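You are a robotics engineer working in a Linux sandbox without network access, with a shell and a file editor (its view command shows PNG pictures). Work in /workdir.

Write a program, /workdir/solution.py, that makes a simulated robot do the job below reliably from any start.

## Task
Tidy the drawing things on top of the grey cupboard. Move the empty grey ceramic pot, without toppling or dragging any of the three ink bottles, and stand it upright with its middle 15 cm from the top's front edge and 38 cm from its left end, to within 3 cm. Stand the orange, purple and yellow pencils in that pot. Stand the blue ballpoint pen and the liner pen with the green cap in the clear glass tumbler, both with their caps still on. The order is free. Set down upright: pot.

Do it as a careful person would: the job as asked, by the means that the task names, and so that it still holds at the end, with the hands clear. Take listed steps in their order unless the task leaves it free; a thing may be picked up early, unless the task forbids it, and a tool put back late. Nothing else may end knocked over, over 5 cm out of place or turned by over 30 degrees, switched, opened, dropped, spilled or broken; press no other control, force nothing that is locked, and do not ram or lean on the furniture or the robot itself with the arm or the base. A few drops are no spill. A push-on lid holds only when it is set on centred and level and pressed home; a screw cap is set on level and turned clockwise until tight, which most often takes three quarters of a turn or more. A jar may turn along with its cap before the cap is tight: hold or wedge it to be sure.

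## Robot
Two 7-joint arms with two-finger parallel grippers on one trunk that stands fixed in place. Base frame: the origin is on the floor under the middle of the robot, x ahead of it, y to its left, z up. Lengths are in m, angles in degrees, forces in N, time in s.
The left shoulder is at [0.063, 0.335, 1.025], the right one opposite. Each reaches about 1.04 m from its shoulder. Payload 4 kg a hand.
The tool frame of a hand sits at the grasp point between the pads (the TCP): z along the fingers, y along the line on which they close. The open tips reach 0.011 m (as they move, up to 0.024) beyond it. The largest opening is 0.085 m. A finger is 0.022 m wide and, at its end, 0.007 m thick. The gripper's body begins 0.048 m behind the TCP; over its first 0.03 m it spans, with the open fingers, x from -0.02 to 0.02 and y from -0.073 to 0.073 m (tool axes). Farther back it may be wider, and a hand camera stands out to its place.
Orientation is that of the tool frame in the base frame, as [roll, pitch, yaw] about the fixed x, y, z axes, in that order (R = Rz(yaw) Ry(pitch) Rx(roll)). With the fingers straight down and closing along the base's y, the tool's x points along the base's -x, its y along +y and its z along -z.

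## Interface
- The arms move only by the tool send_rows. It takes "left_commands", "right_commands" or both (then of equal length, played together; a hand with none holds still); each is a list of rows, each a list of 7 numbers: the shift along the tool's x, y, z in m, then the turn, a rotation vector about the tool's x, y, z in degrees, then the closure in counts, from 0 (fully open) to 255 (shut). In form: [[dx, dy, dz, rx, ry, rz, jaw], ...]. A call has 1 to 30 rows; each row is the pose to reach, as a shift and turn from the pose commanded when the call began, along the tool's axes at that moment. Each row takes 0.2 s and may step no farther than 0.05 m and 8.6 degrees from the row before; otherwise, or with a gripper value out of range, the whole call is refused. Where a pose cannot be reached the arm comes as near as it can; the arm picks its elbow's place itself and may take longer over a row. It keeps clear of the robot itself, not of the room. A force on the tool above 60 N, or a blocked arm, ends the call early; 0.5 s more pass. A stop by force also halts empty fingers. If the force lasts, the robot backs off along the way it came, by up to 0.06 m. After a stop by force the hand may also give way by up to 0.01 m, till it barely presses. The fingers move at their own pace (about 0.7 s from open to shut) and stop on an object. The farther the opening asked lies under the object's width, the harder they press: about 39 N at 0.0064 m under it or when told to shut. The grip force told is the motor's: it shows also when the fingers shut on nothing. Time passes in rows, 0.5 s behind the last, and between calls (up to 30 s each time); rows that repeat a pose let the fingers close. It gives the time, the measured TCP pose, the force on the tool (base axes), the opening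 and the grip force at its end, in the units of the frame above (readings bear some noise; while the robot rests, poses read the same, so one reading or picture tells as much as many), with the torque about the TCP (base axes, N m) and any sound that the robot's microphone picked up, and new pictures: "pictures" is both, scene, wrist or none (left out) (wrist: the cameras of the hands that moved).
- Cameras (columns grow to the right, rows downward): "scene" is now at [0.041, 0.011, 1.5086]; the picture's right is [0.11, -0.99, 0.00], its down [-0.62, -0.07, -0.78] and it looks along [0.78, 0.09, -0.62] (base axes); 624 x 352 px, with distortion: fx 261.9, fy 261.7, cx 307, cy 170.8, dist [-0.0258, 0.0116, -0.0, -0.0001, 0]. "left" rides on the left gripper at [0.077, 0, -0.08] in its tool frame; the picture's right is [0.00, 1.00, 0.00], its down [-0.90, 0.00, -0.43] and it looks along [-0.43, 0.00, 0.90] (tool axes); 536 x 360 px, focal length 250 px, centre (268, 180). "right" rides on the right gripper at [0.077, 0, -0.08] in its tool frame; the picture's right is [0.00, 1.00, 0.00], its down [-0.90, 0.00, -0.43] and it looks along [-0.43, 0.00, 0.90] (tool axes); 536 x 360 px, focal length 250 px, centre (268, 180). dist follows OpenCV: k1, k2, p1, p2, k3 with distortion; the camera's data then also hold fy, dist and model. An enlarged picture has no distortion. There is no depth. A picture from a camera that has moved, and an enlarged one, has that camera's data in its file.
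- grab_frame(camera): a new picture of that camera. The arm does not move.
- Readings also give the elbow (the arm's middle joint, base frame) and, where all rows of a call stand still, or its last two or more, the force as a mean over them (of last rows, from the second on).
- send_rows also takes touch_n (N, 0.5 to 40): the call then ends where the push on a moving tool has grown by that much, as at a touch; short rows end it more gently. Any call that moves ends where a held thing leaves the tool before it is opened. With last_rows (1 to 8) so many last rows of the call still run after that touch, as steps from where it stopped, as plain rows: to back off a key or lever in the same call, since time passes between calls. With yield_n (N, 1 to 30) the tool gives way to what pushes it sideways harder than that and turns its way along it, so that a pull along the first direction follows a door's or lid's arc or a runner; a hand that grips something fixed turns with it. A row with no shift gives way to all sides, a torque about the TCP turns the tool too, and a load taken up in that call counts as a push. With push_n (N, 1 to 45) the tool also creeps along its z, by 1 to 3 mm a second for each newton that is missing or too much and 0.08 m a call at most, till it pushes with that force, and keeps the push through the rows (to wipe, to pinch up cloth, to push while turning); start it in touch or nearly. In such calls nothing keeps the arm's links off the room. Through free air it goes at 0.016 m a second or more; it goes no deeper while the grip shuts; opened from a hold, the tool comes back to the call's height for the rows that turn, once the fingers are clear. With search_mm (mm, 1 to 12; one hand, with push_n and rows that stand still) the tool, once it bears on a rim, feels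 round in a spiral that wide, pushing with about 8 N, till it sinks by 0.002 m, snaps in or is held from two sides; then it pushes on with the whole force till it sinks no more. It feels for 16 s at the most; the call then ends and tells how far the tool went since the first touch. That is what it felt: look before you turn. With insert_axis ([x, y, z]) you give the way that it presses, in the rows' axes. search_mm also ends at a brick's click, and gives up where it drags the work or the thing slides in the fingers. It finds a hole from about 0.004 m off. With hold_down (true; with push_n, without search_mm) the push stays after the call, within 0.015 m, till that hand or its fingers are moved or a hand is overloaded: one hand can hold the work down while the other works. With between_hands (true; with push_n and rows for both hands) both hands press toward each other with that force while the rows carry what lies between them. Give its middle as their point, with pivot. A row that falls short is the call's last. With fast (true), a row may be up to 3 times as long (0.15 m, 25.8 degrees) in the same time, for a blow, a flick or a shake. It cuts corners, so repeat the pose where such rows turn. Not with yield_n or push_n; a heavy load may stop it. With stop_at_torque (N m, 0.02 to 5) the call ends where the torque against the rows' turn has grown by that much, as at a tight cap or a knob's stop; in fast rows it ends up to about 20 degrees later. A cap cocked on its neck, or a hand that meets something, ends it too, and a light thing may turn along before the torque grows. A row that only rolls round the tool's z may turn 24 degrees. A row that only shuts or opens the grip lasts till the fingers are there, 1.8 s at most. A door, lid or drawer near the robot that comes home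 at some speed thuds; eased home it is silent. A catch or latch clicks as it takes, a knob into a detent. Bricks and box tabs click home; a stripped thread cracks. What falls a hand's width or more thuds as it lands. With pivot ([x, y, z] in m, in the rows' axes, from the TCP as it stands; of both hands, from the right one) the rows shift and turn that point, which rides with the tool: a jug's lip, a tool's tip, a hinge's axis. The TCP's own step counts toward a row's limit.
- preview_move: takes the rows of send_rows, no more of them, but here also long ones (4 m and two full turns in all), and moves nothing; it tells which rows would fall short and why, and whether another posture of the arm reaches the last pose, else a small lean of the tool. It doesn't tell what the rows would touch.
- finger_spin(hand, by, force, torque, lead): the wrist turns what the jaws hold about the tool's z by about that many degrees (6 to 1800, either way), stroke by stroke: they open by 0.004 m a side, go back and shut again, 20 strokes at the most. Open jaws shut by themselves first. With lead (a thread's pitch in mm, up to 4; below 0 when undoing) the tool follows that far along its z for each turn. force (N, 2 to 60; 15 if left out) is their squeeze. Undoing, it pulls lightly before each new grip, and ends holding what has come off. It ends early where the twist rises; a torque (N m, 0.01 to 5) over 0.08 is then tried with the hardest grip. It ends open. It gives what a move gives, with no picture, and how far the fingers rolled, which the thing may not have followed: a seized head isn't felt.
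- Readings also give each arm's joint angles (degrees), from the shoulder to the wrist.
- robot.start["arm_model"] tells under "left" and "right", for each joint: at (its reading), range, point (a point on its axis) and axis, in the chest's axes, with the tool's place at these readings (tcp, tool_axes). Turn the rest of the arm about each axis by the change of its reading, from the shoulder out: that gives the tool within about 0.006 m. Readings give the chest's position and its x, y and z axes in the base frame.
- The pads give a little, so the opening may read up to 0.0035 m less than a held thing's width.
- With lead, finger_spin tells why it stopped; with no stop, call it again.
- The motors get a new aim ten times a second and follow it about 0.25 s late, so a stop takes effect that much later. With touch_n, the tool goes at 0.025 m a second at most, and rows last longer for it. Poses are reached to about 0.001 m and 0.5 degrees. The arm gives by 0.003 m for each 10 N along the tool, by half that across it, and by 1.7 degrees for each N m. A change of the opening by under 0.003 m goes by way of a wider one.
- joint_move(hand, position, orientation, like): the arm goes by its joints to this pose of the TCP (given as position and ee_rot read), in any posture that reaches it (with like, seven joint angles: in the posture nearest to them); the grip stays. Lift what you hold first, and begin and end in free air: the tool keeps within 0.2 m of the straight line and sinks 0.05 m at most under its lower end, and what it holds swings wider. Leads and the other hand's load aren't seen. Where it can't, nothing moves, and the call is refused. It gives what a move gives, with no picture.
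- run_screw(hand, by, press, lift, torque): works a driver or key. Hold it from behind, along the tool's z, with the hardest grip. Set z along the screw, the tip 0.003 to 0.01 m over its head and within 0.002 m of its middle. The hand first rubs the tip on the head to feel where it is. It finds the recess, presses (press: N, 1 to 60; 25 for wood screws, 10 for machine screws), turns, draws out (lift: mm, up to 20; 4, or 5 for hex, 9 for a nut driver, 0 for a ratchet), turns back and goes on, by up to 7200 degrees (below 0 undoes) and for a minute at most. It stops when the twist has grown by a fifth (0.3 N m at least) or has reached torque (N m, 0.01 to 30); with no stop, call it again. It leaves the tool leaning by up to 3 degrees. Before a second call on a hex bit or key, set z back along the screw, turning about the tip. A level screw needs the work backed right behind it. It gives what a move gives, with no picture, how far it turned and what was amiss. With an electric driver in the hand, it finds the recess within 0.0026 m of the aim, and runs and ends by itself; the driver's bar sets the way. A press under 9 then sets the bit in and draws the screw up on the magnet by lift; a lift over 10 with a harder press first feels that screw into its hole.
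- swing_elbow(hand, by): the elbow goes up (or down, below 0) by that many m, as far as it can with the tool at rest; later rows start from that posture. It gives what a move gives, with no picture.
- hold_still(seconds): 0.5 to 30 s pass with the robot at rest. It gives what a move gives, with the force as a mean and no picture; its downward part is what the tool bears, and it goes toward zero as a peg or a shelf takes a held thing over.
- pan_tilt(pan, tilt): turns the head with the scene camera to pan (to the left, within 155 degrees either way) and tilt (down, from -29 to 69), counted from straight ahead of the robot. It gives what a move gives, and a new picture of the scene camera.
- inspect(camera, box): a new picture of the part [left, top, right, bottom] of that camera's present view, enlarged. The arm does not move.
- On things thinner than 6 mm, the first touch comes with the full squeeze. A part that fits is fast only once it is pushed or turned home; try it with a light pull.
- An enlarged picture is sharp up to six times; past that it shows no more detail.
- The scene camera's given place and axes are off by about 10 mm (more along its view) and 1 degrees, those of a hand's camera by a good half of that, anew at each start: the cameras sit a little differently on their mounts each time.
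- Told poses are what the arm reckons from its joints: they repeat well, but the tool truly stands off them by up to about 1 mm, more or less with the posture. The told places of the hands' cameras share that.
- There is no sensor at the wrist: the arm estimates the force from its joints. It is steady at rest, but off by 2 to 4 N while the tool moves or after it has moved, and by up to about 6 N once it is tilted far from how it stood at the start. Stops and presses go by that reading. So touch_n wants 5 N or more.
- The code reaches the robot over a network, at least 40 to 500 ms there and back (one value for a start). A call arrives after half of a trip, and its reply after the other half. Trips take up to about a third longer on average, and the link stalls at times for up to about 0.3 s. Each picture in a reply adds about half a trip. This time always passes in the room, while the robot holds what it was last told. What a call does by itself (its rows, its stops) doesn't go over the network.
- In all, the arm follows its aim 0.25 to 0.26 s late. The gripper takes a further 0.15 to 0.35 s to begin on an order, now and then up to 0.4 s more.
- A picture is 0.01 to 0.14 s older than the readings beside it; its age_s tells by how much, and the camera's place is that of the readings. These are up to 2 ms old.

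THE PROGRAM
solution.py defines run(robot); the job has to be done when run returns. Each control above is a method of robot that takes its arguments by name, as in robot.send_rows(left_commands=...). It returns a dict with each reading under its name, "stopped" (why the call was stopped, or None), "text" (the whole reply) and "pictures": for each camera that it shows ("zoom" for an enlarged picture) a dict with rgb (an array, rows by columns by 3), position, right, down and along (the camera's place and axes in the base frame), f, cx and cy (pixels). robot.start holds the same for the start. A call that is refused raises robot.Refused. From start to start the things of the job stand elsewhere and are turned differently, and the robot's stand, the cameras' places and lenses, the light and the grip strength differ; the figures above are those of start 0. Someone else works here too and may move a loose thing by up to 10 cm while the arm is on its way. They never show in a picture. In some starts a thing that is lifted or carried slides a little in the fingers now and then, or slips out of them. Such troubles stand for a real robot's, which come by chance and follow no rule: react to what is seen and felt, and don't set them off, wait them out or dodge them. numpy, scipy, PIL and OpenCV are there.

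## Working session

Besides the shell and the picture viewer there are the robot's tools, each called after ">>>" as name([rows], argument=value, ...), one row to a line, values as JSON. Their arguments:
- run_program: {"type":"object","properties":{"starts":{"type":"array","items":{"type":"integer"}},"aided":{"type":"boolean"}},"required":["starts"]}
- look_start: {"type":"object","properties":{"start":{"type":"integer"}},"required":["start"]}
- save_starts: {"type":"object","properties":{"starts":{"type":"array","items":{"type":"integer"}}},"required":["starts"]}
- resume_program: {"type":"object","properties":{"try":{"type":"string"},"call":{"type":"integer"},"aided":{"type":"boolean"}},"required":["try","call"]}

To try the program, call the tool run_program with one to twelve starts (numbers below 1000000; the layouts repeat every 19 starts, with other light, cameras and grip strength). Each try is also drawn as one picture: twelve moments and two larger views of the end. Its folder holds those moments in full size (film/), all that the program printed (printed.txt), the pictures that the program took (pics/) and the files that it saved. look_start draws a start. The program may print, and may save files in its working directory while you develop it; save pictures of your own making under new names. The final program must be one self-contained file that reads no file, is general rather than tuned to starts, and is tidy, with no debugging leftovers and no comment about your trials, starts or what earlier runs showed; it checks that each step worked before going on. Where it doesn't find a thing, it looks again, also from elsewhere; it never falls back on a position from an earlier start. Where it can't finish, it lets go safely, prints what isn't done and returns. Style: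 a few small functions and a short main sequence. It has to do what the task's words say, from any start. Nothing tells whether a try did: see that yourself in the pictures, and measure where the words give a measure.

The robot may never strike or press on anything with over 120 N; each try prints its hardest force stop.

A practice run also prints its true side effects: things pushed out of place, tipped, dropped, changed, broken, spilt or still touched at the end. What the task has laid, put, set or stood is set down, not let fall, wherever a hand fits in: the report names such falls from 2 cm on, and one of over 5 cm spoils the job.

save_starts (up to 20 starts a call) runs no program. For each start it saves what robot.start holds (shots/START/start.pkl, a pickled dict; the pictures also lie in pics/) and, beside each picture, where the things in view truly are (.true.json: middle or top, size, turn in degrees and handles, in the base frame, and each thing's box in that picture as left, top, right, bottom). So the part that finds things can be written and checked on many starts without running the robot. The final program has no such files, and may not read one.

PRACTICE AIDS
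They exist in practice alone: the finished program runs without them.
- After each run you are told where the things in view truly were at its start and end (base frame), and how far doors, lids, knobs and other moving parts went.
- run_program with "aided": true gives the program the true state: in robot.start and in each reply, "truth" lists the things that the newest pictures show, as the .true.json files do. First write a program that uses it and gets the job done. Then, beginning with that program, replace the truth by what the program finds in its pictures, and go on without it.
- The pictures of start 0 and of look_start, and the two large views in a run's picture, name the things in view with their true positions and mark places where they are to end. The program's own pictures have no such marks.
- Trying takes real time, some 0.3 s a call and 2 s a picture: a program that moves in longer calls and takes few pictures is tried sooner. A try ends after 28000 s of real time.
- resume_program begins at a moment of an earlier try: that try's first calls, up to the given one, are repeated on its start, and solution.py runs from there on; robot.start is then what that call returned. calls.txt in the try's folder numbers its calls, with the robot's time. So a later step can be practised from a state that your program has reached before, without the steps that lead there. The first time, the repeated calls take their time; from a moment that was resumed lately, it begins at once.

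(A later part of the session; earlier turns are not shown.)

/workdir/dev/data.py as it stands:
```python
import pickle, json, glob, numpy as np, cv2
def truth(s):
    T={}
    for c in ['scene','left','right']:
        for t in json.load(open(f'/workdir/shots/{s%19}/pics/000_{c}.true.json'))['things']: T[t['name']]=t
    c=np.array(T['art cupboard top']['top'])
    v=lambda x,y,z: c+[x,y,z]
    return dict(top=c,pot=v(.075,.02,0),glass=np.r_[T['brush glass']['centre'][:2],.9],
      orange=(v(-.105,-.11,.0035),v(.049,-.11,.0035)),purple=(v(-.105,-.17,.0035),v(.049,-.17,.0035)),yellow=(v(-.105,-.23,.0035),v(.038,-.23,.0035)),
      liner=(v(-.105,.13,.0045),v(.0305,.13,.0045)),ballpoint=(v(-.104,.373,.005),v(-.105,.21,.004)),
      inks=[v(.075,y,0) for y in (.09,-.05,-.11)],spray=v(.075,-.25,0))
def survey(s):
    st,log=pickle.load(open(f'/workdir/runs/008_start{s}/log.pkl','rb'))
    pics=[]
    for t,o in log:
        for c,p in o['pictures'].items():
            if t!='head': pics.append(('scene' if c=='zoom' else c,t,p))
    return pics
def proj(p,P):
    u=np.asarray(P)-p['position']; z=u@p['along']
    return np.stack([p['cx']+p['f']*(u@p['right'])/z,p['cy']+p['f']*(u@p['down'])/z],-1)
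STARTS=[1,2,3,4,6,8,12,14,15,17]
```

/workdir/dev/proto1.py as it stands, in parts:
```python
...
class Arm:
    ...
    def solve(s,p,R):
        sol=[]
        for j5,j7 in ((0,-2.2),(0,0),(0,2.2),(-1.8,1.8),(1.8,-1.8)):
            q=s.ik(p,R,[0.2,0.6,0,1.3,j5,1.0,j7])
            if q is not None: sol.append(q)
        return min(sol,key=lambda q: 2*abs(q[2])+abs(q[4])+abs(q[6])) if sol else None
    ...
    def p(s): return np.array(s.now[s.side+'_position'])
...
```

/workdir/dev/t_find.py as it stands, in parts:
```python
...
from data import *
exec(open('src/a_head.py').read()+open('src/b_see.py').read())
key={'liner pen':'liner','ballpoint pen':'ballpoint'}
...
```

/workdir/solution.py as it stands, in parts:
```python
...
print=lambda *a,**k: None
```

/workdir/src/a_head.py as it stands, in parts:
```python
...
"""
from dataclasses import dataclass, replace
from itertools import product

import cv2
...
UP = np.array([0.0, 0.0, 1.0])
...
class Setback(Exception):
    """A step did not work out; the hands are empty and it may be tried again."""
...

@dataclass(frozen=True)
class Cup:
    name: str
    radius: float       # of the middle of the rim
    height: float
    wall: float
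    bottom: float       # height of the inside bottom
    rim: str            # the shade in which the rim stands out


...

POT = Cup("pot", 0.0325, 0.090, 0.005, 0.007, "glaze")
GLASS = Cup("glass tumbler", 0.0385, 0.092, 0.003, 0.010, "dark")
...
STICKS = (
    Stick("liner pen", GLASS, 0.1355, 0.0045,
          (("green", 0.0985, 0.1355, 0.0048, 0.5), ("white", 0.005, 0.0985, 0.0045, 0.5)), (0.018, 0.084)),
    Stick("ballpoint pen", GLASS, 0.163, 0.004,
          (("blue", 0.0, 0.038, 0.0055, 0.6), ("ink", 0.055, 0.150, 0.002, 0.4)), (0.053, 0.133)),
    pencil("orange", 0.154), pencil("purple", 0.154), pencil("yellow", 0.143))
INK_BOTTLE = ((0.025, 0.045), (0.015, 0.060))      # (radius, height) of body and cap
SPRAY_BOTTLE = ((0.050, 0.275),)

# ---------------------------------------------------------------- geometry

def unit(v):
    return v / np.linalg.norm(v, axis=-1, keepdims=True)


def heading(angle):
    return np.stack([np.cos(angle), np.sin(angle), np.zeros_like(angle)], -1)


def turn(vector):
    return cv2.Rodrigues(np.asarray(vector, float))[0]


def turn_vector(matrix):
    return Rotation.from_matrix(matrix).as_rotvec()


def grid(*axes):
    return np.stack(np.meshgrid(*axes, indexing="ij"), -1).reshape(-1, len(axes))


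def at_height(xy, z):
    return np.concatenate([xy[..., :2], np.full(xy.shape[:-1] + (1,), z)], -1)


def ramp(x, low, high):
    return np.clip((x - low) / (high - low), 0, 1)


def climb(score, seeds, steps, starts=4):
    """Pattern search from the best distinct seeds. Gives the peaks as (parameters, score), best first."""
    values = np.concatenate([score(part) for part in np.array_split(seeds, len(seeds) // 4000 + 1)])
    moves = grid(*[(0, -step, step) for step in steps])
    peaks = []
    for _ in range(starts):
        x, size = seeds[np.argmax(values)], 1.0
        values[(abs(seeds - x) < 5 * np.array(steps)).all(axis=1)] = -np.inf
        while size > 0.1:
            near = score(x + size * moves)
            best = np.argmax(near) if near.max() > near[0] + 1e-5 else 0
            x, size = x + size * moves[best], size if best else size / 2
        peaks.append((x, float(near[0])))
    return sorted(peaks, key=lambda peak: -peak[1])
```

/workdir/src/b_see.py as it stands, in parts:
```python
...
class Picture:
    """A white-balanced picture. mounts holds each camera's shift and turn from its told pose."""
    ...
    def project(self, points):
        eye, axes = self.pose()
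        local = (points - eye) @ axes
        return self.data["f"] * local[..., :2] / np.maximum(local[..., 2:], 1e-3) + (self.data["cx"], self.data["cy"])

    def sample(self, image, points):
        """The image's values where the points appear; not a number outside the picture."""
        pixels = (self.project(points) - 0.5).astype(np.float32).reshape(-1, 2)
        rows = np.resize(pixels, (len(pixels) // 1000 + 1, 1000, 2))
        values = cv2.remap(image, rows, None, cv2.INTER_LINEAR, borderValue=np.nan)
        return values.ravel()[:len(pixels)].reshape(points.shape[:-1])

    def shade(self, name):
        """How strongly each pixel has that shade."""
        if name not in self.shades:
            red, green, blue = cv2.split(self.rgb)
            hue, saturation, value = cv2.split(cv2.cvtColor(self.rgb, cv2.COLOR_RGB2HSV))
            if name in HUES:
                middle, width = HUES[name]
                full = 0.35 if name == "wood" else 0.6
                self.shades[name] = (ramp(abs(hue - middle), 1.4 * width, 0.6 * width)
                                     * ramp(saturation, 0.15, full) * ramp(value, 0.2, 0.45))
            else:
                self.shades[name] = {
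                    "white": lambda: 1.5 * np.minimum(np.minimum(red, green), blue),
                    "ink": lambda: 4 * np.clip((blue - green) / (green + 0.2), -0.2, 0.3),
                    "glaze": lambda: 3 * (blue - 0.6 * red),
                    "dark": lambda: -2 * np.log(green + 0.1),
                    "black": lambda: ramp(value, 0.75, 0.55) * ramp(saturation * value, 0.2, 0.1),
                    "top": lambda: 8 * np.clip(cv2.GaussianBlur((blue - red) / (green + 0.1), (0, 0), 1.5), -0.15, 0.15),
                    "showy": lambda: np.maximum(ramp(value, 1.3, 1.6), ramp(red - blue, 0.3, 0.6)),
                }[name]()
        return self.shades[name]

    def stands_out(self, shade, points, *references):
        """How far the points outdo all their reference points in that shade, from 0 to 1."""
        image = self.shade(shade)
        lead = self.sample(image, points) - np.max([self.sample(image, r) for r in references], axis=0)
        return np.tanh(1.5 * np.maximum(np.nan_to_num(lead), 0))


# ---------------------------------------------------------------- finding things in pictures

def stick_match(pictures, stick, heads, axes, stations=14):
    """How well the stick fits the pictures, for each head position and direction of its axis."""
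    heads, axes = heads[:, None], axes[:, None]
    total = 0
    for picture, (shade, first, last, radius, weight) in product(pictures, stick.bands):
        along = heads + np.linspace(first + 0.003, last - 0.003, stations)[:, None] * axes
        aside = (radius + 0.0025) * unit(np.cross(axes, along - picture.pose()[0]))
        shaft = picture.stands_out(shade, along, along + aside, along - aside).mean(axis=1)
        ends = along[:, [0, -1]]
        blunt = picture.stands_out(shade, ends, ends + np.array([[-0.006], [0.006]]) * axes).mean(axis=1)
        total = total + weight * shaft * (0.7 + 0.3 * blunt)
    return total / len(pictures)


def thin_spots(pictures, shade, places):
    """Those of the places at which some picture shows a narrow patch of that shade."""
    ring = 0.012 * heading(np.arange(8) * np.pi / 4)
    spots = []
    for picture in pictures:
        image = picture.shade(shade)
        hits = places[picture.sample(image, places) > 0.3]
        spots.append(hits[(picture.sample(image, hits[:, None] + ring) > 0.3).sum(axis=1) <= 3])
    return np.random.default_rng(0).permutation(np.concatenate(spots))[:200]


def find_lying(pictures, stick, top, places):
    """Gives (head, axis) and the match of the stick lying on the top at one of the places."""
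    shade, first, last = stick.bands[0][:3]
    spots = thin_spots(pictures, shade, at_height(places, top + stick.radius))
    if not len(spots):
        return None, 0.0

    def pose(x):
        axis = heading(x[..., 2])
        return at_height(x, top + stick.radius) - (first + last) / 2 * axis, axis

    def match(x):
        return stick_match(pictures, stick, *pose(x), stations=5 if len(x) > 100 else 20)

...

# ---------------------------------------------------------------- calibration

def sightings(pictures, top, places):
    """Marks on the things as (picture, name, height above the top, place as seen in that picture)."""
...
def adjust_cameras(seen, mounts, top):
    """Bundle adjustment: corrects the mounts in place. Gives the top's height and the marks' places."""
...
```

View /workdir/dev/m.png

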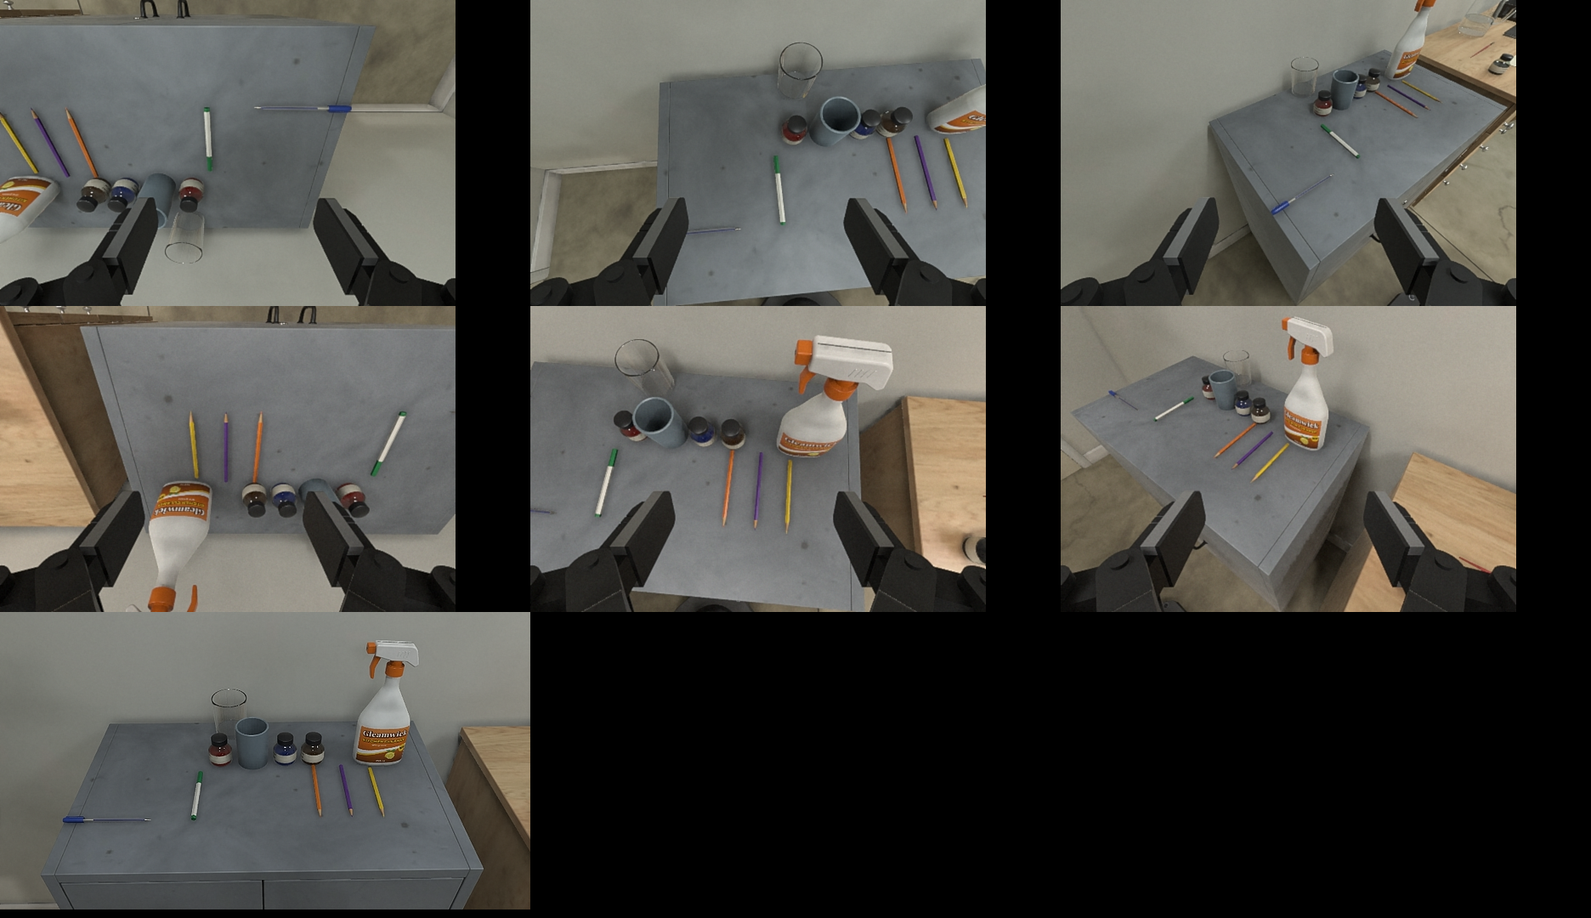

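```bash
cd /workdir; cp src/b_see.py dev/b_see_old.py; python - <<'E'
s=open('src/b_see.py').read()
a=s.index('# ---------------------------------------------------------------- finding things in pictures')
b=s.index('# ---------------------------------------------------------------- calibration')
new='''# ---------------------------------------------------------------- finding things in pictures

def agreed(matches):
    """The mean over the two pictures that match best, so that a thing may be hidden in the others."""
    return np.sort(matches, axis=0)[-2:].mean(axis=0)


def stick_match(picture, stick, heads, axes):
    """How well the stick fits the picture, for each position of its head and direction of its axis."""
    heads, axes, total = heads[:, None], axes[:, None], 0
    for shade, first, last, radius, weight in stick.bands:
        along = heads + np.linspace(first + 0.003, last - 0.003, 6 if len(heads) > 100 else 24)[:, None] * axes
        aside = (radius + 0.0025) * unit(np.cross(axes, along - picture.pose()[0]))
        shaft = picture.stands_out(shade, along, along + aside, along - aside).mean(axis=1)
        ends = along[:, [0, -1]]
        blunt = picture.stands_out(shade, ends, ends + np.array([[-0.006], [0.006]]) * axes).mean(axis=1)
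        total = total + weight * shaft * (0.7 + 0.3 * blunt)
    return total


def fit_stick(pictures, stick, pose, seeds, steps):
    """The best (head, axis) in the family of poses that pose(parameters) gives, and its match."""
    x, score = climb(lambda x: agreed([stick_match(p, stick, *pose(x)) for p in pictures]), seeds, steps)[0]
    return pose(x), score


def thin_spots(pictures, shade, places):
    """Those of the places at which some picture shows a narrow patch of that shade."""
    ring = 0.012 * heading(np.arange(8) * np.pi / 4)
    spots = []
    for picture in pictures:
        image = picture.shade(shade)
        hits = places[picture.sample(image, places) > 0.3]
        spots.append(hits[(picture.sample(image, hits[:, None] + ring) > 0.3).sum(axis=1) <= 3])
    return np.random.default_rng(0).permutation(np.concatenate(spots))[:200]


def find_lying(pictures, stick, top, places):
    """The stick lying on the top with its most telling band at one of the places."""
    shade, first, last = stick.bands[0][:3]

    def pose(x):
        return at_height(x, top + stick.radius) - (first + last) / 2 * heading(x[..., 2]), heading(x[..., 2])

    spots = thin_spots(pictures, shade, at_height(places, top + stick.radius))
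    if not len(spots):
        return None, 0.0
    seeds = np.array([(*spot[:2], angle) for spot in spots for angle in np.radians(np.arange(0, 360, 5))])
    (head, axis), _ = fit_stick(pictures, stick, pose, seeds, (0.003, 0.003, 0.03))
    either_way = np.array([(*(head + (first + last) / 2 * axis)[:2], bearing(axis) + flip) for flip in (0, np.pi)])
    return fit_stick(pictures, stick, pose, either_way, (0.003, 0.003, 0.03))


def find_standing(pictures, stick, cup, rim):
    """The stick standing in the cup, either way up: by where it meets the bottom and passes the rim."""
    def pose(x, head_up):
        foot = rim + at_height(x, cup.bottom - cup.height)
        up = unit(rim + at_height(x[..., 2:], 0) - foot)
        return (foot + stick.length * up, -up) if head_up else (foot, up)

    def inside(step):
        points = grid(*[np.arange(-0.035, 0.036, step)] * 2)
        return points[np.linalg.norm(points, axis=1) < cup.radius]

    seeds = np.array([(*foot, *passing) for foot, passing in product(inside(0.014), inside(0.005))])
    steps = (0.004, 0.004, 0.002, 0.002)
    fits = [fit_stick(pictures, stick, partial(pose, head_up=head_up), seeds, steps) for head_up in (True, False)]
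    return max(fits, key=lambda fit: fit[1])


def find_turned(pictures, stick, head, axis, pivot, normal):
    """The stick after a small shift and a turn about the pivot, in the plane with that normal."""
    across = np.cross(normal, axis)

    def pose(x):
        turned = np.cos(x[..., 2:]) * axis + np.sin(x[..., 2:]) * across
        return head + pivot * axis + x[..., :1] * across + (x[..., 1:2] - pivot) * turned, turned

    seeds = grid(np.linspace(-0.012, 0.012, 7), np.linspace(-0.03, 0.03, 7), np.radians(np.arange(-60, 61, 2)))
    return fit_stick(pictures, stick, pose, seeds, (0.002, 0.004, 0.02))


def find_cup(pictures, cup, rim_height, places):
    """Gives the middle of the cup's rim, at that height over one of the places, and its match."""
    def match(x):
        spokes = heading(np.linspace(0, 2 * np.pi, 16 if len(x) > 100 else 64, endpoint=False))
        rim = at_height(x, rim_height)[:, None] + cup.radius * spokes
        aside = (cup.wall / 2 + 0.003) * spokes
        return agreed([np.sqrt(p.stands_out(cup.rim, rim, rim + aside, rim - aside)).mean(axis=1) for p in pictures])

    x, score = climb(match, places[:, :2], (0.002, 0.002), starts=6)[0]
    return at_height(x, rim_height), score


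def find_ink_bottles(pictures, top, places):
    """The ink bottles are told by their black caps."""
    spokes = heading(np.arange(8) * np.pi / 4)

    def match(x):
        caps = at_height(x, top + INK_BOTTLE[1][1] - 0.002)[:, None]
        return np.mean([p.stands_out("black", caps + 0.009 * spokes, caps + 0.022 * spokes) for p in pictures], axis=(0, 2))

    found = []
    for x, score in climb(match, places[:, :2], (0.005, 0.005), starts=6):
        if score > 0.2 and all(np.linalg.norm(x - other) > 0.04 for other in found):
            found.append(x)
    return found[:3]


def find_spray_bottle(pictures, top, places):
    """The spray bottle is the one tall thing that is white or brightly labelled all the way up."""
    def match(x):
        total = 0
        for picture in pictures:
            foot = at_height(x, top)[:, None]
            near = unit(at_height(picture.pose()[0] - foot, 0))
            body = foot + np.concatenate([grid([0], [0], np.linspace(0.01, 0.15, 8)) + side * np.cross(UP, near)
                                          for side in (-0.015, 0.015)], axis=1)
            total = total + picture.stands_out("showy", body, foot + 0.06 * near).mean(axis=1)
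        return total / len(pictures)

    x, score = climb(match, places[:, :2], (0.005, 0.005), starts=1)[0]
    return [x] if score > 0.3 else []


def find_edges(pictures, inside):
    """The front, right, back and left edge of the top, as outward normals and distances from the origin."""
    yaws, distances = np.radians(np.arange(-15, 16)), np.arange(0.08, 0.6, 0.003)

    def match(normal):
        lines = inside + distances[:, None, None] * normal + np.linspace(-0.18, 0.18, 13)[:, None] * np.cross(UP, normal)
        total = 0
        for picture, step in product(pictures, (0.003 * normal, 0.008 * normal)):
            looks_over_it = (lines - picture.pose()[0]) @ normal > 0
            total = total + np.where(looks_over_it, picture.stands_out("top", lines - step, lines + step),
                                     picture.stands_out("white", lines - step, lines + step))
        return total.mean(axis=1)

    normals = heading(yaws[:, None] + np.radians([180, -90, 0, 90]))
    matches = np.array([[match(normal) for normal in four] for four in normals])
    best = np.argmax(matches.max(axis=2).sum(axis=1))
    if matches[best].max(axis=1).min() < 0.4:
        raise Setback("an edge of the cupboard's top is not to be seen")
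    print(matches[best].max(axis=1).round(2))
    return normals[best], distances[matches[best].argmax(axis=1)] + normals[best] @ inside


'''
open('src/b_see.py','w').write(s[:a]+new+s[b:])
h=open('src/a_head.py').read()
h=h.replace('from dataclasses import dataclass, replace\n','from dataclasses import dataclass\nfrom functools import partial\n')
h=h.replace('''def turn(vector):''','''def bearing(direction):
    return np.arctan2(direction[1], direction[0])


def turn(vector):''')
h=h.replace('''    for _ in range(starts):
        x, size = seeds[np.argmax(values)], 1.0
''','''    while len(peaks) < starts and values.max() > -np.inf:
        x, size = seeds[np.argmax(values)], 1.0
''')
open('src/a_head.py','w').write(h)
E
cat > dev/t_cal.py <<'E'
import sys,time; sys.path.insert(0,'/workdir/dev')
from data import *
exec(open('src/a_head.py').read()+open('src/b_see.py').read())
key={'liner pen':'liner','ballpoint pen':'ballpoint'}
np.set_printoptions(precision=1,suppress=True,linewidth=200)
wide=grid(np.arange(.35,1.1,.003),np.arange(-.55,.55,.003))
import os
for s in STARTS[int(sys.argv[1]):int(sys.argv[2])]:
    T=truth(s); m={c:np.zeros(6) for c in('left','right','scene')}
    P=[Picture(d,cam,m) for cam,t,d in survey(s)]; t0=time.time()
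    fn=f'dev/cal_{s}.pkl'
    if os.path.exists(fn) and len(sys.argv)<4:
        top,marks,mm=pickle.load(open(fn,'rb')); m.update(mm)
    else:
        top=0.88
        for it in range(2):
            seen=sightings(P,top,wide); top,marks=adjust_cameras(seen,m,top)
        pickle.dump((top,marks,m),open(fn,'wb'))
    inside=at_height(np.median(marks,axis=0),top); t0=time.time()
    N,D=find_edges(P,inside)
    print(s,round(top,4),'edges',np.degrees(bearing(N[2])),(D-N@T['top']-(.23,.38,.23,.38))*1000,f'{time.time()-t0:.1f}s')
    places=grid(np.arange(.35,1.1,.0025),np.arange(-.55,.55,.0025)); places=places[np.all(places@N[:,:2].T<D,axis=1)]
    V=[P[6],P[2],P[5]]; line='  '; t0=time.time()
    for k in STICKS:
        pose,sc=find_lying(V,k,top,places); h=T[key.get(k.name,k.name.split()[0])][0]
        line+=f' | {k.name[:3]} {sc:.2f} {(pose[0]-h)[:2]*1000}'
    for c,n in((POT,'pot'),(GLASS,'glass')):
        x,sc=find_cup(V,c,top+c.height,places); line+=f' | {n} {sc:.2f} {((x-T[n])[:2])*1000}'
        far=places[np.linalg.norm(places-T[n][:2],axis=1)>0.03]; line+=f' f{find_cup(V,c,top+c.height,far)[1]:.2f}'
    print(line)
    print('   inks',[min([np.linalg.norm(x-i[:2]) for i in T['inks']]).round(3).item() for x in find_ink_bottles(V,top,places)],'spray',[(x-T['spray'][:2])*1000 for x in find_spray_bottle(V,top,places)],f'{time.time()-t0:.1f}s')
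E
(OMP_NUM_THREADS=1 python dev/t_cal.py 0 5 > dev/o1.txt 2>&1 &  OMP_NUM_THREADS=1 python dev/t_cal.py 5 10 > dev/o2.txt 2>&1; wait); cat dev/o1.txt dev/o2.txt
```

```text
[7.1 7.9 5.4 5.7]
1 0.902 edges 0.0 [-4.6 -5.1 -7.4 -6.9] 1.3s
   | lin 0.82 [ 1.5 -1.8] | bal 0.65 [-0.6  2.4] | ora 0.74 [ 2.9 -0.1] | pur 0.60 [ 4.3 -0.4] | yel 0.74 [ 1.3 -0.4] | pot 0.44 [-3.7 -2.5] f0.20 | glass 0.49 [-2.2  0.7] f0.14
   inks [0.007, 0.006, 0.003] spray [array([ -3.1, -13.1])] 3.1s
[4.7 7.3 6.2 5.4]
2 0.9044 edges 0.0 [-4.2 -4.7 -4.8 -4.3] 1.7s
   | lin 0.83 [ 1.9 -1.5] | bal 0.59 [-1.   2.4] | ora 0.74 [ 4.  -1.4] | pur 0.66 [ 3.9 -1.7] | yel 0.77 [ 1.1 -1.4] | pot 0.52 [-1.7 -1.8] f0.21 | glass 0.55 [-2.2  1. ] f0.12
   inks [0.009, 0.004, 0.006] spray [array([ -3.7, -17.5])] 4.6s
[5.9 6.5 5.5 6.3]
3 0.9036 edges 0.0 [-4.6 -5.2 -7.4 -6.8] 1.6s
   | lin 0.83 [ 1.6 -2.3] | bal 0.64 [-0.7  1. ] | ora 0.77 [ 4.4 -1.4] | pur 0.65 [ 5.9 -1.4] | yel 0.77 [ 3.6 -1.3] | pot 0.49 [-2.7 -0.8] f0.21 | glass 0.39 [-7.7 -0.8] f0.15
   inks [0.009, 0.021, 0.008] spray [array([-11.9, -11.3])] 4.3s
[6.5 7.2 5.  5.9]
4 0.904 edges 0.0 [-4.6 -6.  -7.4 -6. ] 1.9s
   | lin 0.78 [ 3.  -1.8] | bal 0.60 [-0.6  1. ] | ora 0.75 [ 3.6 -1.4] | pur 0.62 [ 5.3 -1.7] | yel 0.76 [ 1.6 -1.4] | pot 0.43 [-3.5 -2. ] f0.20 | glass 0.39 [-3.7 -1.8] f0.15
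   inks [0.007, 0.002, 0.005] spray [array([ -2.5, -13.8])] 4.5s
[5.9 6.8 5.9 8. ]
6 0.9016 edges 0.0 [-1.7 -5.1 -7.3 -3.9] 1.8s
   | lin 0.75 [ 2.7 -1.6] | bal 0.59 [-0.5  2.1] | ora 0.74 [ 3.9 -1.1] | pur 0.62 [ 4.3 -1.1] | yel 0.74 [ 1.8 -0.8] | pot 0.34 [-3.2 -1.5] f0.23 | glass 0.37 [-1.5  0.7] f0.15
   inks [0.006, 0.004, 0.003] spray [array([ -2.5, -15.6])] 3.9s
[5.3 7.9 6.  5.9]
8 0.9014 edges 0.0 [-0.5 -5.3 -8.5 -6.7] 1.6s
   | lin 0.81 [ 0.9 -2.6] | bal 0.55 [-4.   1.2] | ora 0.76 [ 3.3 -2. ] | pur 0.66 [ 3.5 -1.4] | yel 0.79 [ 1.3 -1.4] | pot 0.43 [-3.5 -1. ] f0.21 | glass 0.51 [-4.5  1. ] f0.13
   inks [0.007, 0.006, 0.004] spray [array([ -3.7, -11.9])] 4.5s
[4.1 6.7 5.6 6. ]
12 0.9045 edges 0.0 [-2.7 -6.  -9.3 -6. ] 1.7s
   | lin 0.84 [ 0.1 -1.4] | bal 0.63 [-3.7  1.4] | ora 0.76 [ 3.4 -0.7] | pur 0.68 [ 2.9 -1.4] | yel 0.77 [ 1.3 -0.7] | pot 0.51 [-4.2 -0.3] f0.22 | glass 0.53 [-4.2  0.2] f0.16
   inks [0.007, 0.01, 0.041] spray [array([ -6.2, -14.4])] 4.6s
[6.  6.3 5.6 6. ]
14 0.9025 edges 0.0 [-3.3 -8.3 -8.7 -6.7] 1.6s
   | lin 0.80 [ 3.  -1.4] | bal 0.55 [-0.3  1.2] | ora 0.72 [ 3.3 -0.4] | pur 0.56 [ 5.4 -0.4] | yel 0.72 [ 2. -0.] | pot 0.33 [-1.2 -0.5] f0.19 | glass 0.39 [-2.   0.7] f0.13
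   inks [0.008, 0.004, 0.005] spray [array([ -1.2, -13.1])] 4.3s
[4.  6.6 6.4 7.3]
15 0.9031 edges 0.0 [-1.3 -5.4 -7.7 -6.6] 1.8s
   | lin 0.78 [1.9 0.2] | bal 0.58 [-0.9  1.4] | ora 0.77 [ 3.4 -0.8] | pur 0.66 [ 3.5 -0.8] | yel 0.78 [ 1.3 -0.4] | pot 0.53 [-3.2 -1.8] f0.21 | glass 0.36 [-2.   0.5] f0.14
   inks [0.009, 0.003, 0.023] spray [array([ -8.7, -13.8])] 4.6s
[5.7 7.6 5.8 6.1]
17 0.9024 edges 0.0 [-2.8 -4.8 -9.2 -7.2] 1.2s
   | lin 0.82 [-0.1 -2.8] | bal 0.64 [-2.5  0.6] | ora 0.74 [ 1.8 -1.7] | pur 0.63 [ 3.6 -1.4] | yel 0.75 [ 1.1 -1.4] | pot 0.42 [-4.  -1.5] f0.20 | glass 0.48 [-6.7 -0.5] f0.16
   inks [0.005, 0.004, 0.005] spray [array([ -3.7, -16.9])] 3.7s
```

```bash
cd /workdir; cat > dev/t_ink.py <<'E'
import sys,time; sys.path.insert(0,'/workdir/dev')
from data import *
from PIL import Image
exec(open('src/a_head.py').read()+open('src/b_see.py').read())
tiles=[]
for s in (12,3,15):
    T=truth(s); top,marks,m=pickle.load(open(f'dev/cal_{s}.pkl','rb'))
    P=[Picture(d,cam,m) for cam,t,d in survey(s)]
    places=grid(np.arange(.5,1.0,.0025),np.arange(-.4,.4,.0025))
    V=[P[6],P[2],P[5]]; F=find_ink_bottles(V,top,places)
    for p in V:
        u,v=p.project(T['pot']+[0,-0.03,0.03]).astype(int); k=5
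        im=cv2.resize(p.data['rgb'][v-30:v+30,u-55:u+55],None,fx=k,fy=k,interpolation=cv2.INTER_CUBIC)
        for x in F:
            a=(p.project(at_height(x,top+0.058))-(u-55,v-30))*k; cv2.circle(im,tuple(a.astype(int).tolist()),3,(0,255,0),-1)
        tiles.append(im)
Image.fromarray(np.vstack([np.hstack(tiles[i:i+3]) for i in (0,3,6)])).save('dev/m.png')
E
python dev/t_ink.py
```

```text
(no output)
```

View /workdir/dev/m.png

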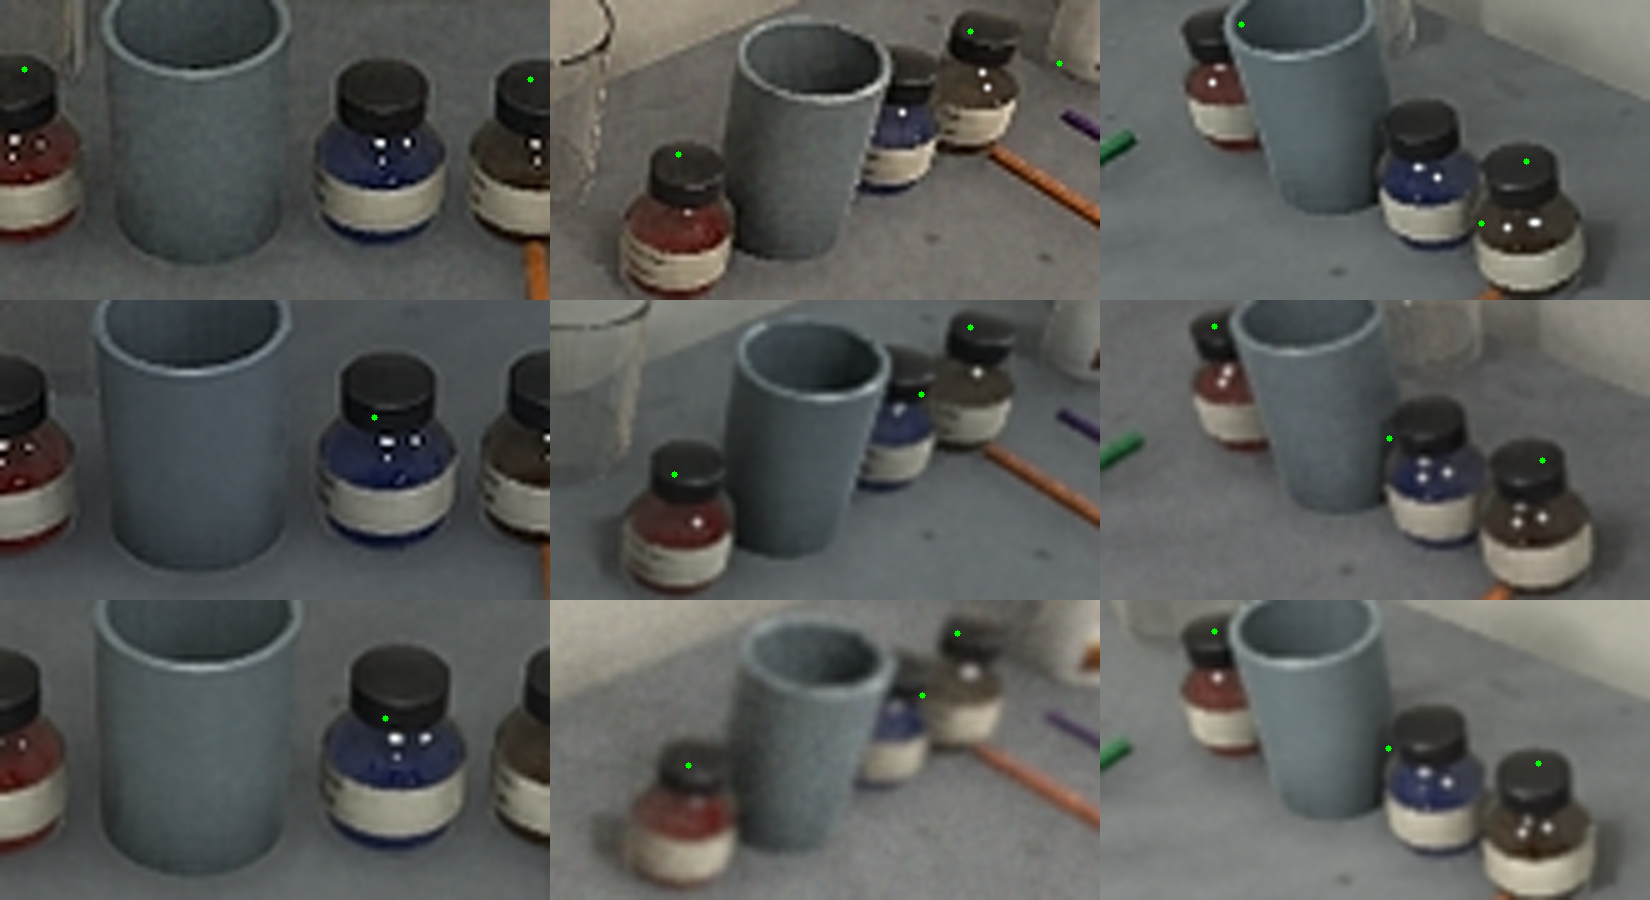

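```bash
cd /workdir; cat > dev/t_ink2.py <<'E'
import sys,time; sys.path.insert(0,'/workdir/dev')
from data import *
exec(open('src/a_head.py').read()+open('src/b_see.py').read())
np.set_printoptions(precision=2,suppress=True,linewidth=200)
for s in (12,3,15,1):
    T=truth(s); top,marks,m=pickle.load(open(f'dev/cal_{s}.pkl','rb'))
    P=[Picture(d,cam,m) for cam,t,d in survey(s)]
    p=P[6]
    c=T['inks'][1]; near=unit(at_height(p.pose()[0]-c,0))
    print(p.sample(p.shade('white'),c+0.025*near+np.arange(-0.006,0.04,0.002)[:,None]*UP))
E
python dev/t_ink2.py
python - <<'E'
s=open('/workdir/src/b_see.py').read()
a=s.index('def find_ink_bottles'); b=s.index('def find_edges')
new='''def find_bottles(pictures, bottle, top, places):
    """The bottles of that kind are told by the label round their side."""
    radius, (low, high) = bottle.label_radius, bottle.label

    def match(x, picture):
        foot = at_height(x, top)[:, None]
        near = unit(at_height(picture.pose()[0] - foot, 0))
        arc = np.linspace(-1.1, 1.1, 7)[:, None]
        side = foot + radius * (np.cos(arc) * near + np.sin(arc) * np.cross(UP, near))
        return np.mean([picture.stands_out(bottle.shade, side + (low + inset) * UP, side + (low - inset) * UP)
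                        * picture.stands_out(bottle.shade, side + (high - inset) * UP, side + (high + inset) * UP)
                        for inset in (0.002, 0.005)], axis=(0, 2))

    found = []
    for x, score in climb(lambda x: agreed([match(x, p) for p in pictures]), places, (0.004, 0.004), starts=8):
        if score > 0.15 and all(np.linalg.norm(x - other) > 0.045 for other in found):
            found.append(x)
    return found[:bottle.count]


'''
open('/workdir/dev/new_bottles.py','w').write(new)
E
cat > dev/t_ink3.py <<'E'
import sys,time; sys.path.insert(0,'/workdir/dev')
from data import *
exec(open('src/a_head.py').read()+open('src/b_see.py').read()+open('dev/new_bottles.py').read().replace('found.append(x)','found.append(x); print(round(score,2),end=" ")').replace('score > 0.15','score>0.05'))
from types import SimpleNamespace as NS
np.set_printoptions(precision=1,suppress=True,linewidth=200)
B=NS(label_radius=0.025,label=(0.003,0.021),shade='white',count=4)
for s in STARTS:
    T=truth(s); top,marks,m=pickle.load(open(f'dev/cal_{s}.pkl','rb'))
    P=[Picture(d,cam,m) for cam,t,d in survey(s)]
    places=T['top'][:2]+grid(np.arange(-.21,.21,.004),np.arange(-.36,.36,.004)); t0=time.time()
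    F=find_bottles([P[6],P[2],P[5]],B,top,places)
    print(s,*[min([(x-i[:2])*1000 for i in T['inks']],key=np.linalg.norm) for x in F],f'{time.time()-t0:.1f}')
E
python dev/t_ink3.py
```

```text
[1.17 1.13 1.09 1.05 0.98 0.83 0.57 0.4  0.5  0.92 1.48 1.64 1.71 1.74 1.76 1.79 1.83 1.9  1.83 1.42 0.6  0.37 0.36]
[1.17 1.13 1.1  1.04 0.91 0.68 0.44 0.34 0.61 1.29 1.57 1.64 1.66 1.69 1.7  1.68 1.69 1.73 1.6  1.14 0.52 0.27 0.31]
[1.18 1.15 1.12 1.07 0.97 0.77 0.51 0.42 0.69 1.22 1.64 1.72 1.72 1.75 1.78 1.79 1.81 1.82 1.72 1.3  0.68 0.35 0.3 ]
[1.21 1.17 1.13 1.01 0.76 0.56 0.61 0.95 1.42 1.67 1.71 1.75 1.79 1.82 1.84 1.87 1.89 1.79 1.22 0.66 0.45 0.45 0.5 ]
0.42 0.36 0.36 0.32 1 [6.5 5.5] [8.  0.5] [7. 0.] [  28.  -123.5] 0.3
0.41 0.36 0.35 0.27 0.17 2 [ 8.5 -1.5] [9.5 2.5] [ 8.5 -0.5] [  27. -128.] 0.2
0.4 0.37 0.36 0.27 0.21 3 [8.  5.5] [ 6.5 -0.5] [ 7.5 -0.5] [  25.5 -125. ] 0.3
0.4 0.36 0.34 0.32 4 [7.5 4. ] [ 9. -2.] [ 8.5 -1. ] [  29.5 -131.5] 0.3
0.42 0.37 0.35 0.32 6 [ 8.5 -3. ] [ 9.5 -2. ] [ 9.5 -0.5] [  29. -130.] 0.3
0.38 0.36 0.35 0.31 8 [ 8.5 -1. ] [8.  0.5] [7.5 1. ] [  28.5 -129. ] 0.3
0.44 0.41 0.39 0.23 12 [ 7.5 -1. ] [6.5 0.5] [7.  0.5] [  25.  -129.5] 0.3
0.39 0.37 0.33 0.31 14 [  28.  -129.5] [ 8.5 -1. ] [ 9.  -0.5] [ 8.5 -0.5] 0.3
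0.42 0.37 0.36 0.27 0.17 15 [ 7.5 -2. ] [8.5 0.5] [ 8. -2.] [  25.5 -129.5] 0.3
0.4 0.37 0.34 0.31 17 [ 6.5 -1. ] [ 6.5 -0.5] [6. 0.] [  26. -124.] 0.3
```

```bash
cd /workdir; cat > dev/t_ink3.py <<'E'
import sys,time; sys.path.insert(0,'/workdir/dev')
from data import *
exec(open('src/a_head.py').read()+open('src/b_see.py').read()+open('dev/new_bottles.py').read().replace('found.append(x)','found.append(x); print(round(score,2),end=" ")').replace('score > 0.15','score>0.05'))
from types import SimpleNamespace as NS
np.set_printoptions(precision=1,suppress=True,linewidth=200)
B=NS(label_radius=0.025,label=(0.008,0.030),shade='white',count=4)
for s in STARTS:
    T=truth(s); top,marks,m=pickle.load(open(f'dev/cal_{s}.pkl','rb'))
    P=[Picture(d,cam,m) for cam,t,d in survey(s)]
    for p in P: p.shades['warm']=3*(p.rgb[...,0]-p.rgb[...,2])/(p.rgb[...,0]+0.2)
    if s in(1,2):
        p=P[6]; c=T['spray']; near=unit(at_height(p.pose()[0]-c,0)); print(p.sample(p.shade('warm'),c+0.03*near+np.arange(0,0.14,0.004)[:,None]*UP))
    places=T['top'][:2]+grid(np.arange(-.21,.21,.004),np.arange(-.36,.36,.004)); t0=time.time()
    F=find_bottles([P[6],P[2],P[5]],B,top,places)
    print(s,*[min([(x-i[:2])*1000 for i in T['inks']],key=np.linalg.norm) for x in F],f'{time.time()-t0:.1f}',end='  || ')
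    F=find_bottles([P[6],P[2],P[5]],NS(label_radius=0.033,label=(0.022,0.108),shade='warm',count=2),top,places)
    print(*[(x-T['spray'][:2])*1000 for x in F])
E
python dev/t_ink3.py
```

```text
[0.1 0.2 0.3 1.  1.6 1.8 1.9 2.  2.  1.3 0.5 0.6 1.6 2.  1.6 1.8 2.1 2.1 2.  1.6 0.7 0.6 1.3 1.8 1.5 0.6 0.2 0.2 0.2 0.2 0.2 0.1 0.2 0.1 0.2]
0.59 0.48 0.42 0.16 1 [-1.5  0. ] [-1.5  0. ] [ 0.  -0.5] [  16.  -102.5] 0.3  || 0.46 0.22 0.21 [-11.5 -20.5] [-46.   29.5]
[0.  0.1 0.2 0.3 1.2 1.8 1.9 2.  2.1 2.  1.2 0.3 0.7 1.9 2.1 1.6 2.1 2.2 2.1 2.1 1.4 0.4 0.5 1.6 1.9 1.3 0.3 0.1 0.1 0.1 0.1 0.1 0.1 0.1 0.1]
0.58 0.45 0.45 0.19 2 [ 0.  -0.5] [ 0.  -0.5] [ 0.5 -1. ] [  15.5 -149.5] 0.4  || 0.44 0.24 0.2 [ -9. -23.] [-148.  141.]
0.57 0.45 0.45 0.19 0.15 3 [0.5 0. ] [0.5 0. ] [-0.5 -2. ] [  16.5 -151.5] 0.3  || 0.46 0.2 0.17 [ -8.  -20.5] [-42.5  29.5]
0.53 0.45 0.43 0.2 0.17 4 [ 0. -1.] [ 0.5 -0.5] [ 1. -2.] [  18. -153.] 0.3  || 0.47 0.21 0.15 [-11.  -19.5] [-44.   29.5]
0.54 0.46 0.41 0.22 6 [ 0.5 -1. ] [ 0.5 -1. ] [ 1.  -0.5] [  16.  -109.5] 0.3  || 0.47 0.16 [-11. -17.] [-91. 152.]
0.5 0.43 0.43 0.17 0.16 8 [0.5 0. ] [ 0.5 -0.5] [ 0.  -0.5] [  15. -159.] 0.3  || 0.45 0.22 0.21 [ -7.5 -21. ] [-142.  142.]
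0.59 0.5 0.48 0.16 12 [-0.5  0.5] [-1.  0.] [-0.5  0.5] [  16.5 -151. ] 0.3  || 0.48 0.22 0.16 [ -9.5 -19.5] [-43.5  30. ]
0.46 0.39 0.39 0.22 14 [0. 0.] [0. 0.] [ 1.5 -1.5] [  20.  -124.5] 0.2  || 0.44 0.21 0.14 [-11.  -16.5] [-44.  30.]
0.55 0.46 0.43 0.18 0.17 15 [ 0.  -0.5] [ 0.  -0.5] [0. 0.] [  18.  -155.5] 0.3  || 0.45 0.16 0.16 [ -9. -19.] [-69.5 147.5]
0.55 0.44 0.42 0.18 0.15 17 [-1.5 -0.5] [-2.  -0.5] [-2.  -1.5] [  14.5 -149. ] 0.3  || 0.44 0.21 0.21 [-10.5 -20. ] [-46.5  28. ]
```

```bash
cd /workdir; python - <<'E'
s=open('src/b_see.py').read()
a=s.index('def find_ink_bottles'); b=s.index('def find_edges')
new='''def find_bottles(pictures, bottle, top, places):
    """The places of the bottles of that kind, told by the label round their side."""
    shade, radius, low, high = bottle.label

    def match(x, picture):
        foot = at_height(x, top)[:, None]
        near = unit(at_height(picture.pose()[0] - foot, 0))
        arc = np.linspace(-1.1, 1.1, 7)[:, None]
        side = foot + radius * (np.cos(arc) * near + np.sin(arc) * np.cross(UP, near))
        return np.mean([picture.stands_out(shade, side + (low + inset) * UP, side + (low - inset) * UP)
                        * picture.stands_out(shade, side + (high - inset) * UP, side + (high + inset) * UP)
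                        for inset in (0.002, 0.005)], axis=(0, 2))

    found = []
    for x, score in climb(lambda x: agreed([match(x, p) for p in pictures]), places, (0.004, 0.004), starts=8):
        if score > 0.25 and all(np.linalg.norm(x - other) > 0.045 for other in found):
            found.append(x)
    return found[:bottle.count]


'''
s=s[:a]+new+s[b:]
s=s.replace('''                    "black": lambda: ramp(value, 0.75, 0.55) * ramp(saturation * value, 0.2, 0.1),\n''','')
s=s.replace('''"showy": lambda: np.maximum(ramp(value, 1.3, 1.6), ramp(red - blue, 0.3, 0.6)),''','''"warm": lambda: 3 * (red - blue) / (red + 0.2),''')
s=s.replace('''    print(matches[best].max(axis=1).round(2))\n''','').replace('.min() < 0.4:','.min() < 2:')
open('src/b_see.py','w').write(s)
h=open('src/a_head.py').read()
a=h.index('INK_BOTTLE ='); b=h.index('\n\n# ---------------------------------------------------------------- geometry')
h=h[:a]+'''INK_BOTTLES = Bottle("ink bottles", 3, ((0.025, 0.045), (0.015, 0.060)), ("white", 0.025, 0.008, 0.030))
SPRAY_BOTTLE = Bottle("spray bottle", 1, ((0.062, 0.275),), ("warm", 0.033, 0.018, 0.102))
'''+h[b:]
h=h.replace('''POT = Cup(''','''@dataclass(frozen=True)
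class Bottle:
    name: str
    count: int
    shape: tuple        # (radius, height) of the upright cylinders that cover it
    label: tuple        # (shade, radius, lower edge, upper edge)


POT = Cup(''')
open('src/a_head.py','w').write(h)
E
cat > src/c_arm.py <<'E'


# ---------------------------------------------------------------- the arms

OPEN, PINCH, LET_GO = 0.085, 0.028, 0.022       # finger openings
FINGERTIP = 0.020                               # how far a pinched stick lies beyond the tool's origin


def aim(azimuth, tilt, roll=0):
    """Tool axes with the fingers tilted from straight down toward the azimuth. Roll 180 puts the camera on top."""
    return Rotation.from_euler("ZYZ", [azimuth, 180 - tilt, roll], degrees=True).as_matrix()


def hand_spheres(opening):
    """Spheres (x, y, z, radius) in the tool's frame that cover the hand and the wrist."""
    half, tip = opening / 2, 0.024 - 0.013 * (opening / OPEN) ** 2
    finger = [(x, half + 0.003, tip - back, 0.005) for x in (-0.006, 0.006) for back in (0.005, 0.015, 0.025)]
    finger += [(0, half + 0.009, tip - 0.037, 0.013), (0, half + 0.020, tip - 0.054, 0.013),
               (0, 0.6 * half + 0.035, tip - 0.073, 0.013), (0, 0.2 * half + 0.050, tip - 0.092, 0.013),
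               (0, 0.5 * half + 0.010, -0.056, 0.018)]
    body = [(0, 0, z, 0.043) for z in (-0.105, -0.145, -0.185, -0.225, -0.265)] + [(0, 0, -0.315, 0.06)]
    cameras = [(0.077, 0, -0.095, 0.032), (0.06, 0.025, -0.18, 0.03), (0.06, -0.025, -0.18, 0.03), (-0.05, 0, -0.12, 0.03)]
    return np.concatenate([finger, np.multiply(finger, (1, -1, 1, 1)), body, cameras])


def stick_spheres(stick, head, axis):
    return np.array([(*(head + along * axis), stick.radius) for along in np.linspace(0, stick.length, 20)])


def placed(spheres, poses):
    """The spheres of the tool's frame as they lie in the base frame at each pose."""
    return np.array([np.c_[position + spheres[:, :3] @ axes.T, spheres[:, 3]] for position, axes in poses])


def straight(corners, axes, step):
    """Poses along the straight lines from corner to corner."""
    return [(a + k * (b - a), axes) for a, b in zip(corners, corners[1:])
            for k in np.linspace(0, 1, int(np.linalg.norm(b - a) / step) + 2)[1:]]


class Arm:
    """One arm: its kinematics, its latest readings and its plain moves."""

    def __init__(self, robot, side):
        self.robot, self.side, self.outward = robot, side, 1 if side == "left" else -1
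        self.opening, self.load = OPEN, np.zeros((0, 4))
        model, chest = robot.start["arm_model"][side], np.array(robot.start["chest axes"]).T
        self.zero, self.limits = np.radians(model["at"]), np.radians(model["range"])
        self.points = np.array([*model["point"], model["tcp"]]) @ chest.T + robot.start["chest position"]
        self.spindles = unit(np.array(model["axis"]) @ chest.T)
        self.tool = Rotation.from_matrix(chest @ np.array(model["tool_axes"]).T).as_matrix()
        self.note(robot.start)

    def note(self, reply):
        self.position, self.width = np.array(reply[self.side + "_position"]), reply[self.side + "_width"]
        self.axes = Rotation.from_euler("xyz", reply[self.side + "_ee_rot"], degrees=True).as_matrix()
        self.joints = np.radians(reply[self.side + "_joint angles"])

    def forward(self, joints):
        """The tool's position and axes at these joint angles, and the arm's Jacobian."""
        axes, shift, points, spindles = np.eye(3), np.zeros(3), [], []
        for point, spindle, angle in zip(self.points, self.spindles, joints - self.zero):
            points.append(axes @ point + shift)
            spindles.append(axes @ spindle)
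            axes = axes @ turn(spindle * angle)
            shift = points[-1] - axes @ point
        position = axes @ self.points[-1] + shift
        return position, axes @ self.tool, np.c_[np.cross(spindles, position - points), 0.3 * np.array(spindles)].T

    def inverse(self, position, axes, joints):
        """Joint angles near these that reach the pose with the elbow up and the wrist bent, or None."""
        low, high = (self.limits + np.radians([8, -8])).T
        low[5] = np.radians(15)
        for step in range(100):
            here, turned, jacobian = self.forward(joints)
            error = np.r_[position - here, 0.3 * turn_vector(axes @ turned.T)]
            ease = np.clip(joints, low + 0.25, high - 0.25) - joints - (0, 0, 0.3 * joints[2], 0, 0, 0, 0)
            ease *= step < 50
            change = ease + jacobian.T @ np.linalg.solve(jacobian @ jacobian.T + 1e-4 * np.eye(6), error - jacobian @ ease)
            joints = np.clip(joints + change / max(1, abs(change).max() / 0.3), low, high)
            if abs(change).max() < 1e-3:
                break
        return joints if np.linalg.norm(error) < 1e-3 else None

    def posture(self, position, axes):
        """The least twisted joint angles that reach the pose, or None."""
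        seeds = [(0.2, 0.6, 0, 1.3, forearm, 1.0, wrist) for forearm, wrist in ((0, -2.2), (0, 0), (0, 2.2), (-1.8, 1.8), (1.8, -1.8))]
        found = [joints for seed in seeds if (joints := self.inverse(position, axes, np.array(seed))) is not None]
        return min(found, key=lambda joints: abs(joints) @ (0, 0, 2, 0, 1, 0, 1), default=None)

    def reaches(self, *poses):
        return all(self.posture(*pose) is not None for pose in poses)

    def spheres(self):
        return np.concatenate([hand_spheres(max(self.width, self.opening)), self.load])

    def rows(self, poses):
        jaw = round(255 * (1 - self.opening / OPEN))
        return {self.side + "_commands": [
            [*((position - self.position) @ self.axes).tolist(), *np.degrees(turn_vector(self.axes.T @ axes)).tolist(), jaw]
            for position, axes in poses]}

    def follow(self, poses, **options):
        """Sends the hand through the poses. Tells whether it went all the way without being stopped."""
        for first in range(0, len(poses), 30):
            reply = self.robot.send_rows(**self.rows(poses[first:first + 30]), **options)
            self.note(reply)
            if reply["stopped"]:
                return False
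        return True

    def go(self, *corners, step=0.015):
        """Moves the hand straight from corner to corner without turning it."""
        self.arrive(straight([self.position, *corners], self.axes, step))

    def arrive(self, poses):
        position, axes = poses[-1]
        if not self.follow(poses) or np.linalg.norm(position - self.position) > 0.005 or angle_between(axes, self.axes) > 0.05:
            raise Setback(f"the {self.side} hand did not get to where it was sent")

    def feel_down(self, depth, step=0.001, force=6):
        """Lowers the hand by up to that depth. Tells whether it met something."""
        return not self.follow(straight([self.position, self.position - depth * UP], self.axes, step), touch_n=force)

    def set_fingers(self, opening):
        self.opening = opening
        self.follow([(self.position, self.axes)])
        if opening:
            self.load = np.zeros((0, 4))

    def holds(self):
        return self.opening == 0 and self.width > 0.003
E
python - <<'E'
h=open('/workdir/src/a_head.py').read()
h=h.replace('''def grid(*axes):''','''def angle_between(axes, other_axes):
    return np.linalg.norm(turn_vector(axes.T @ other_axes))


def grid(*axes):''')
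open('/workdir/src/a_head.py','w').write(h)
E
```

```text
(no output)
```

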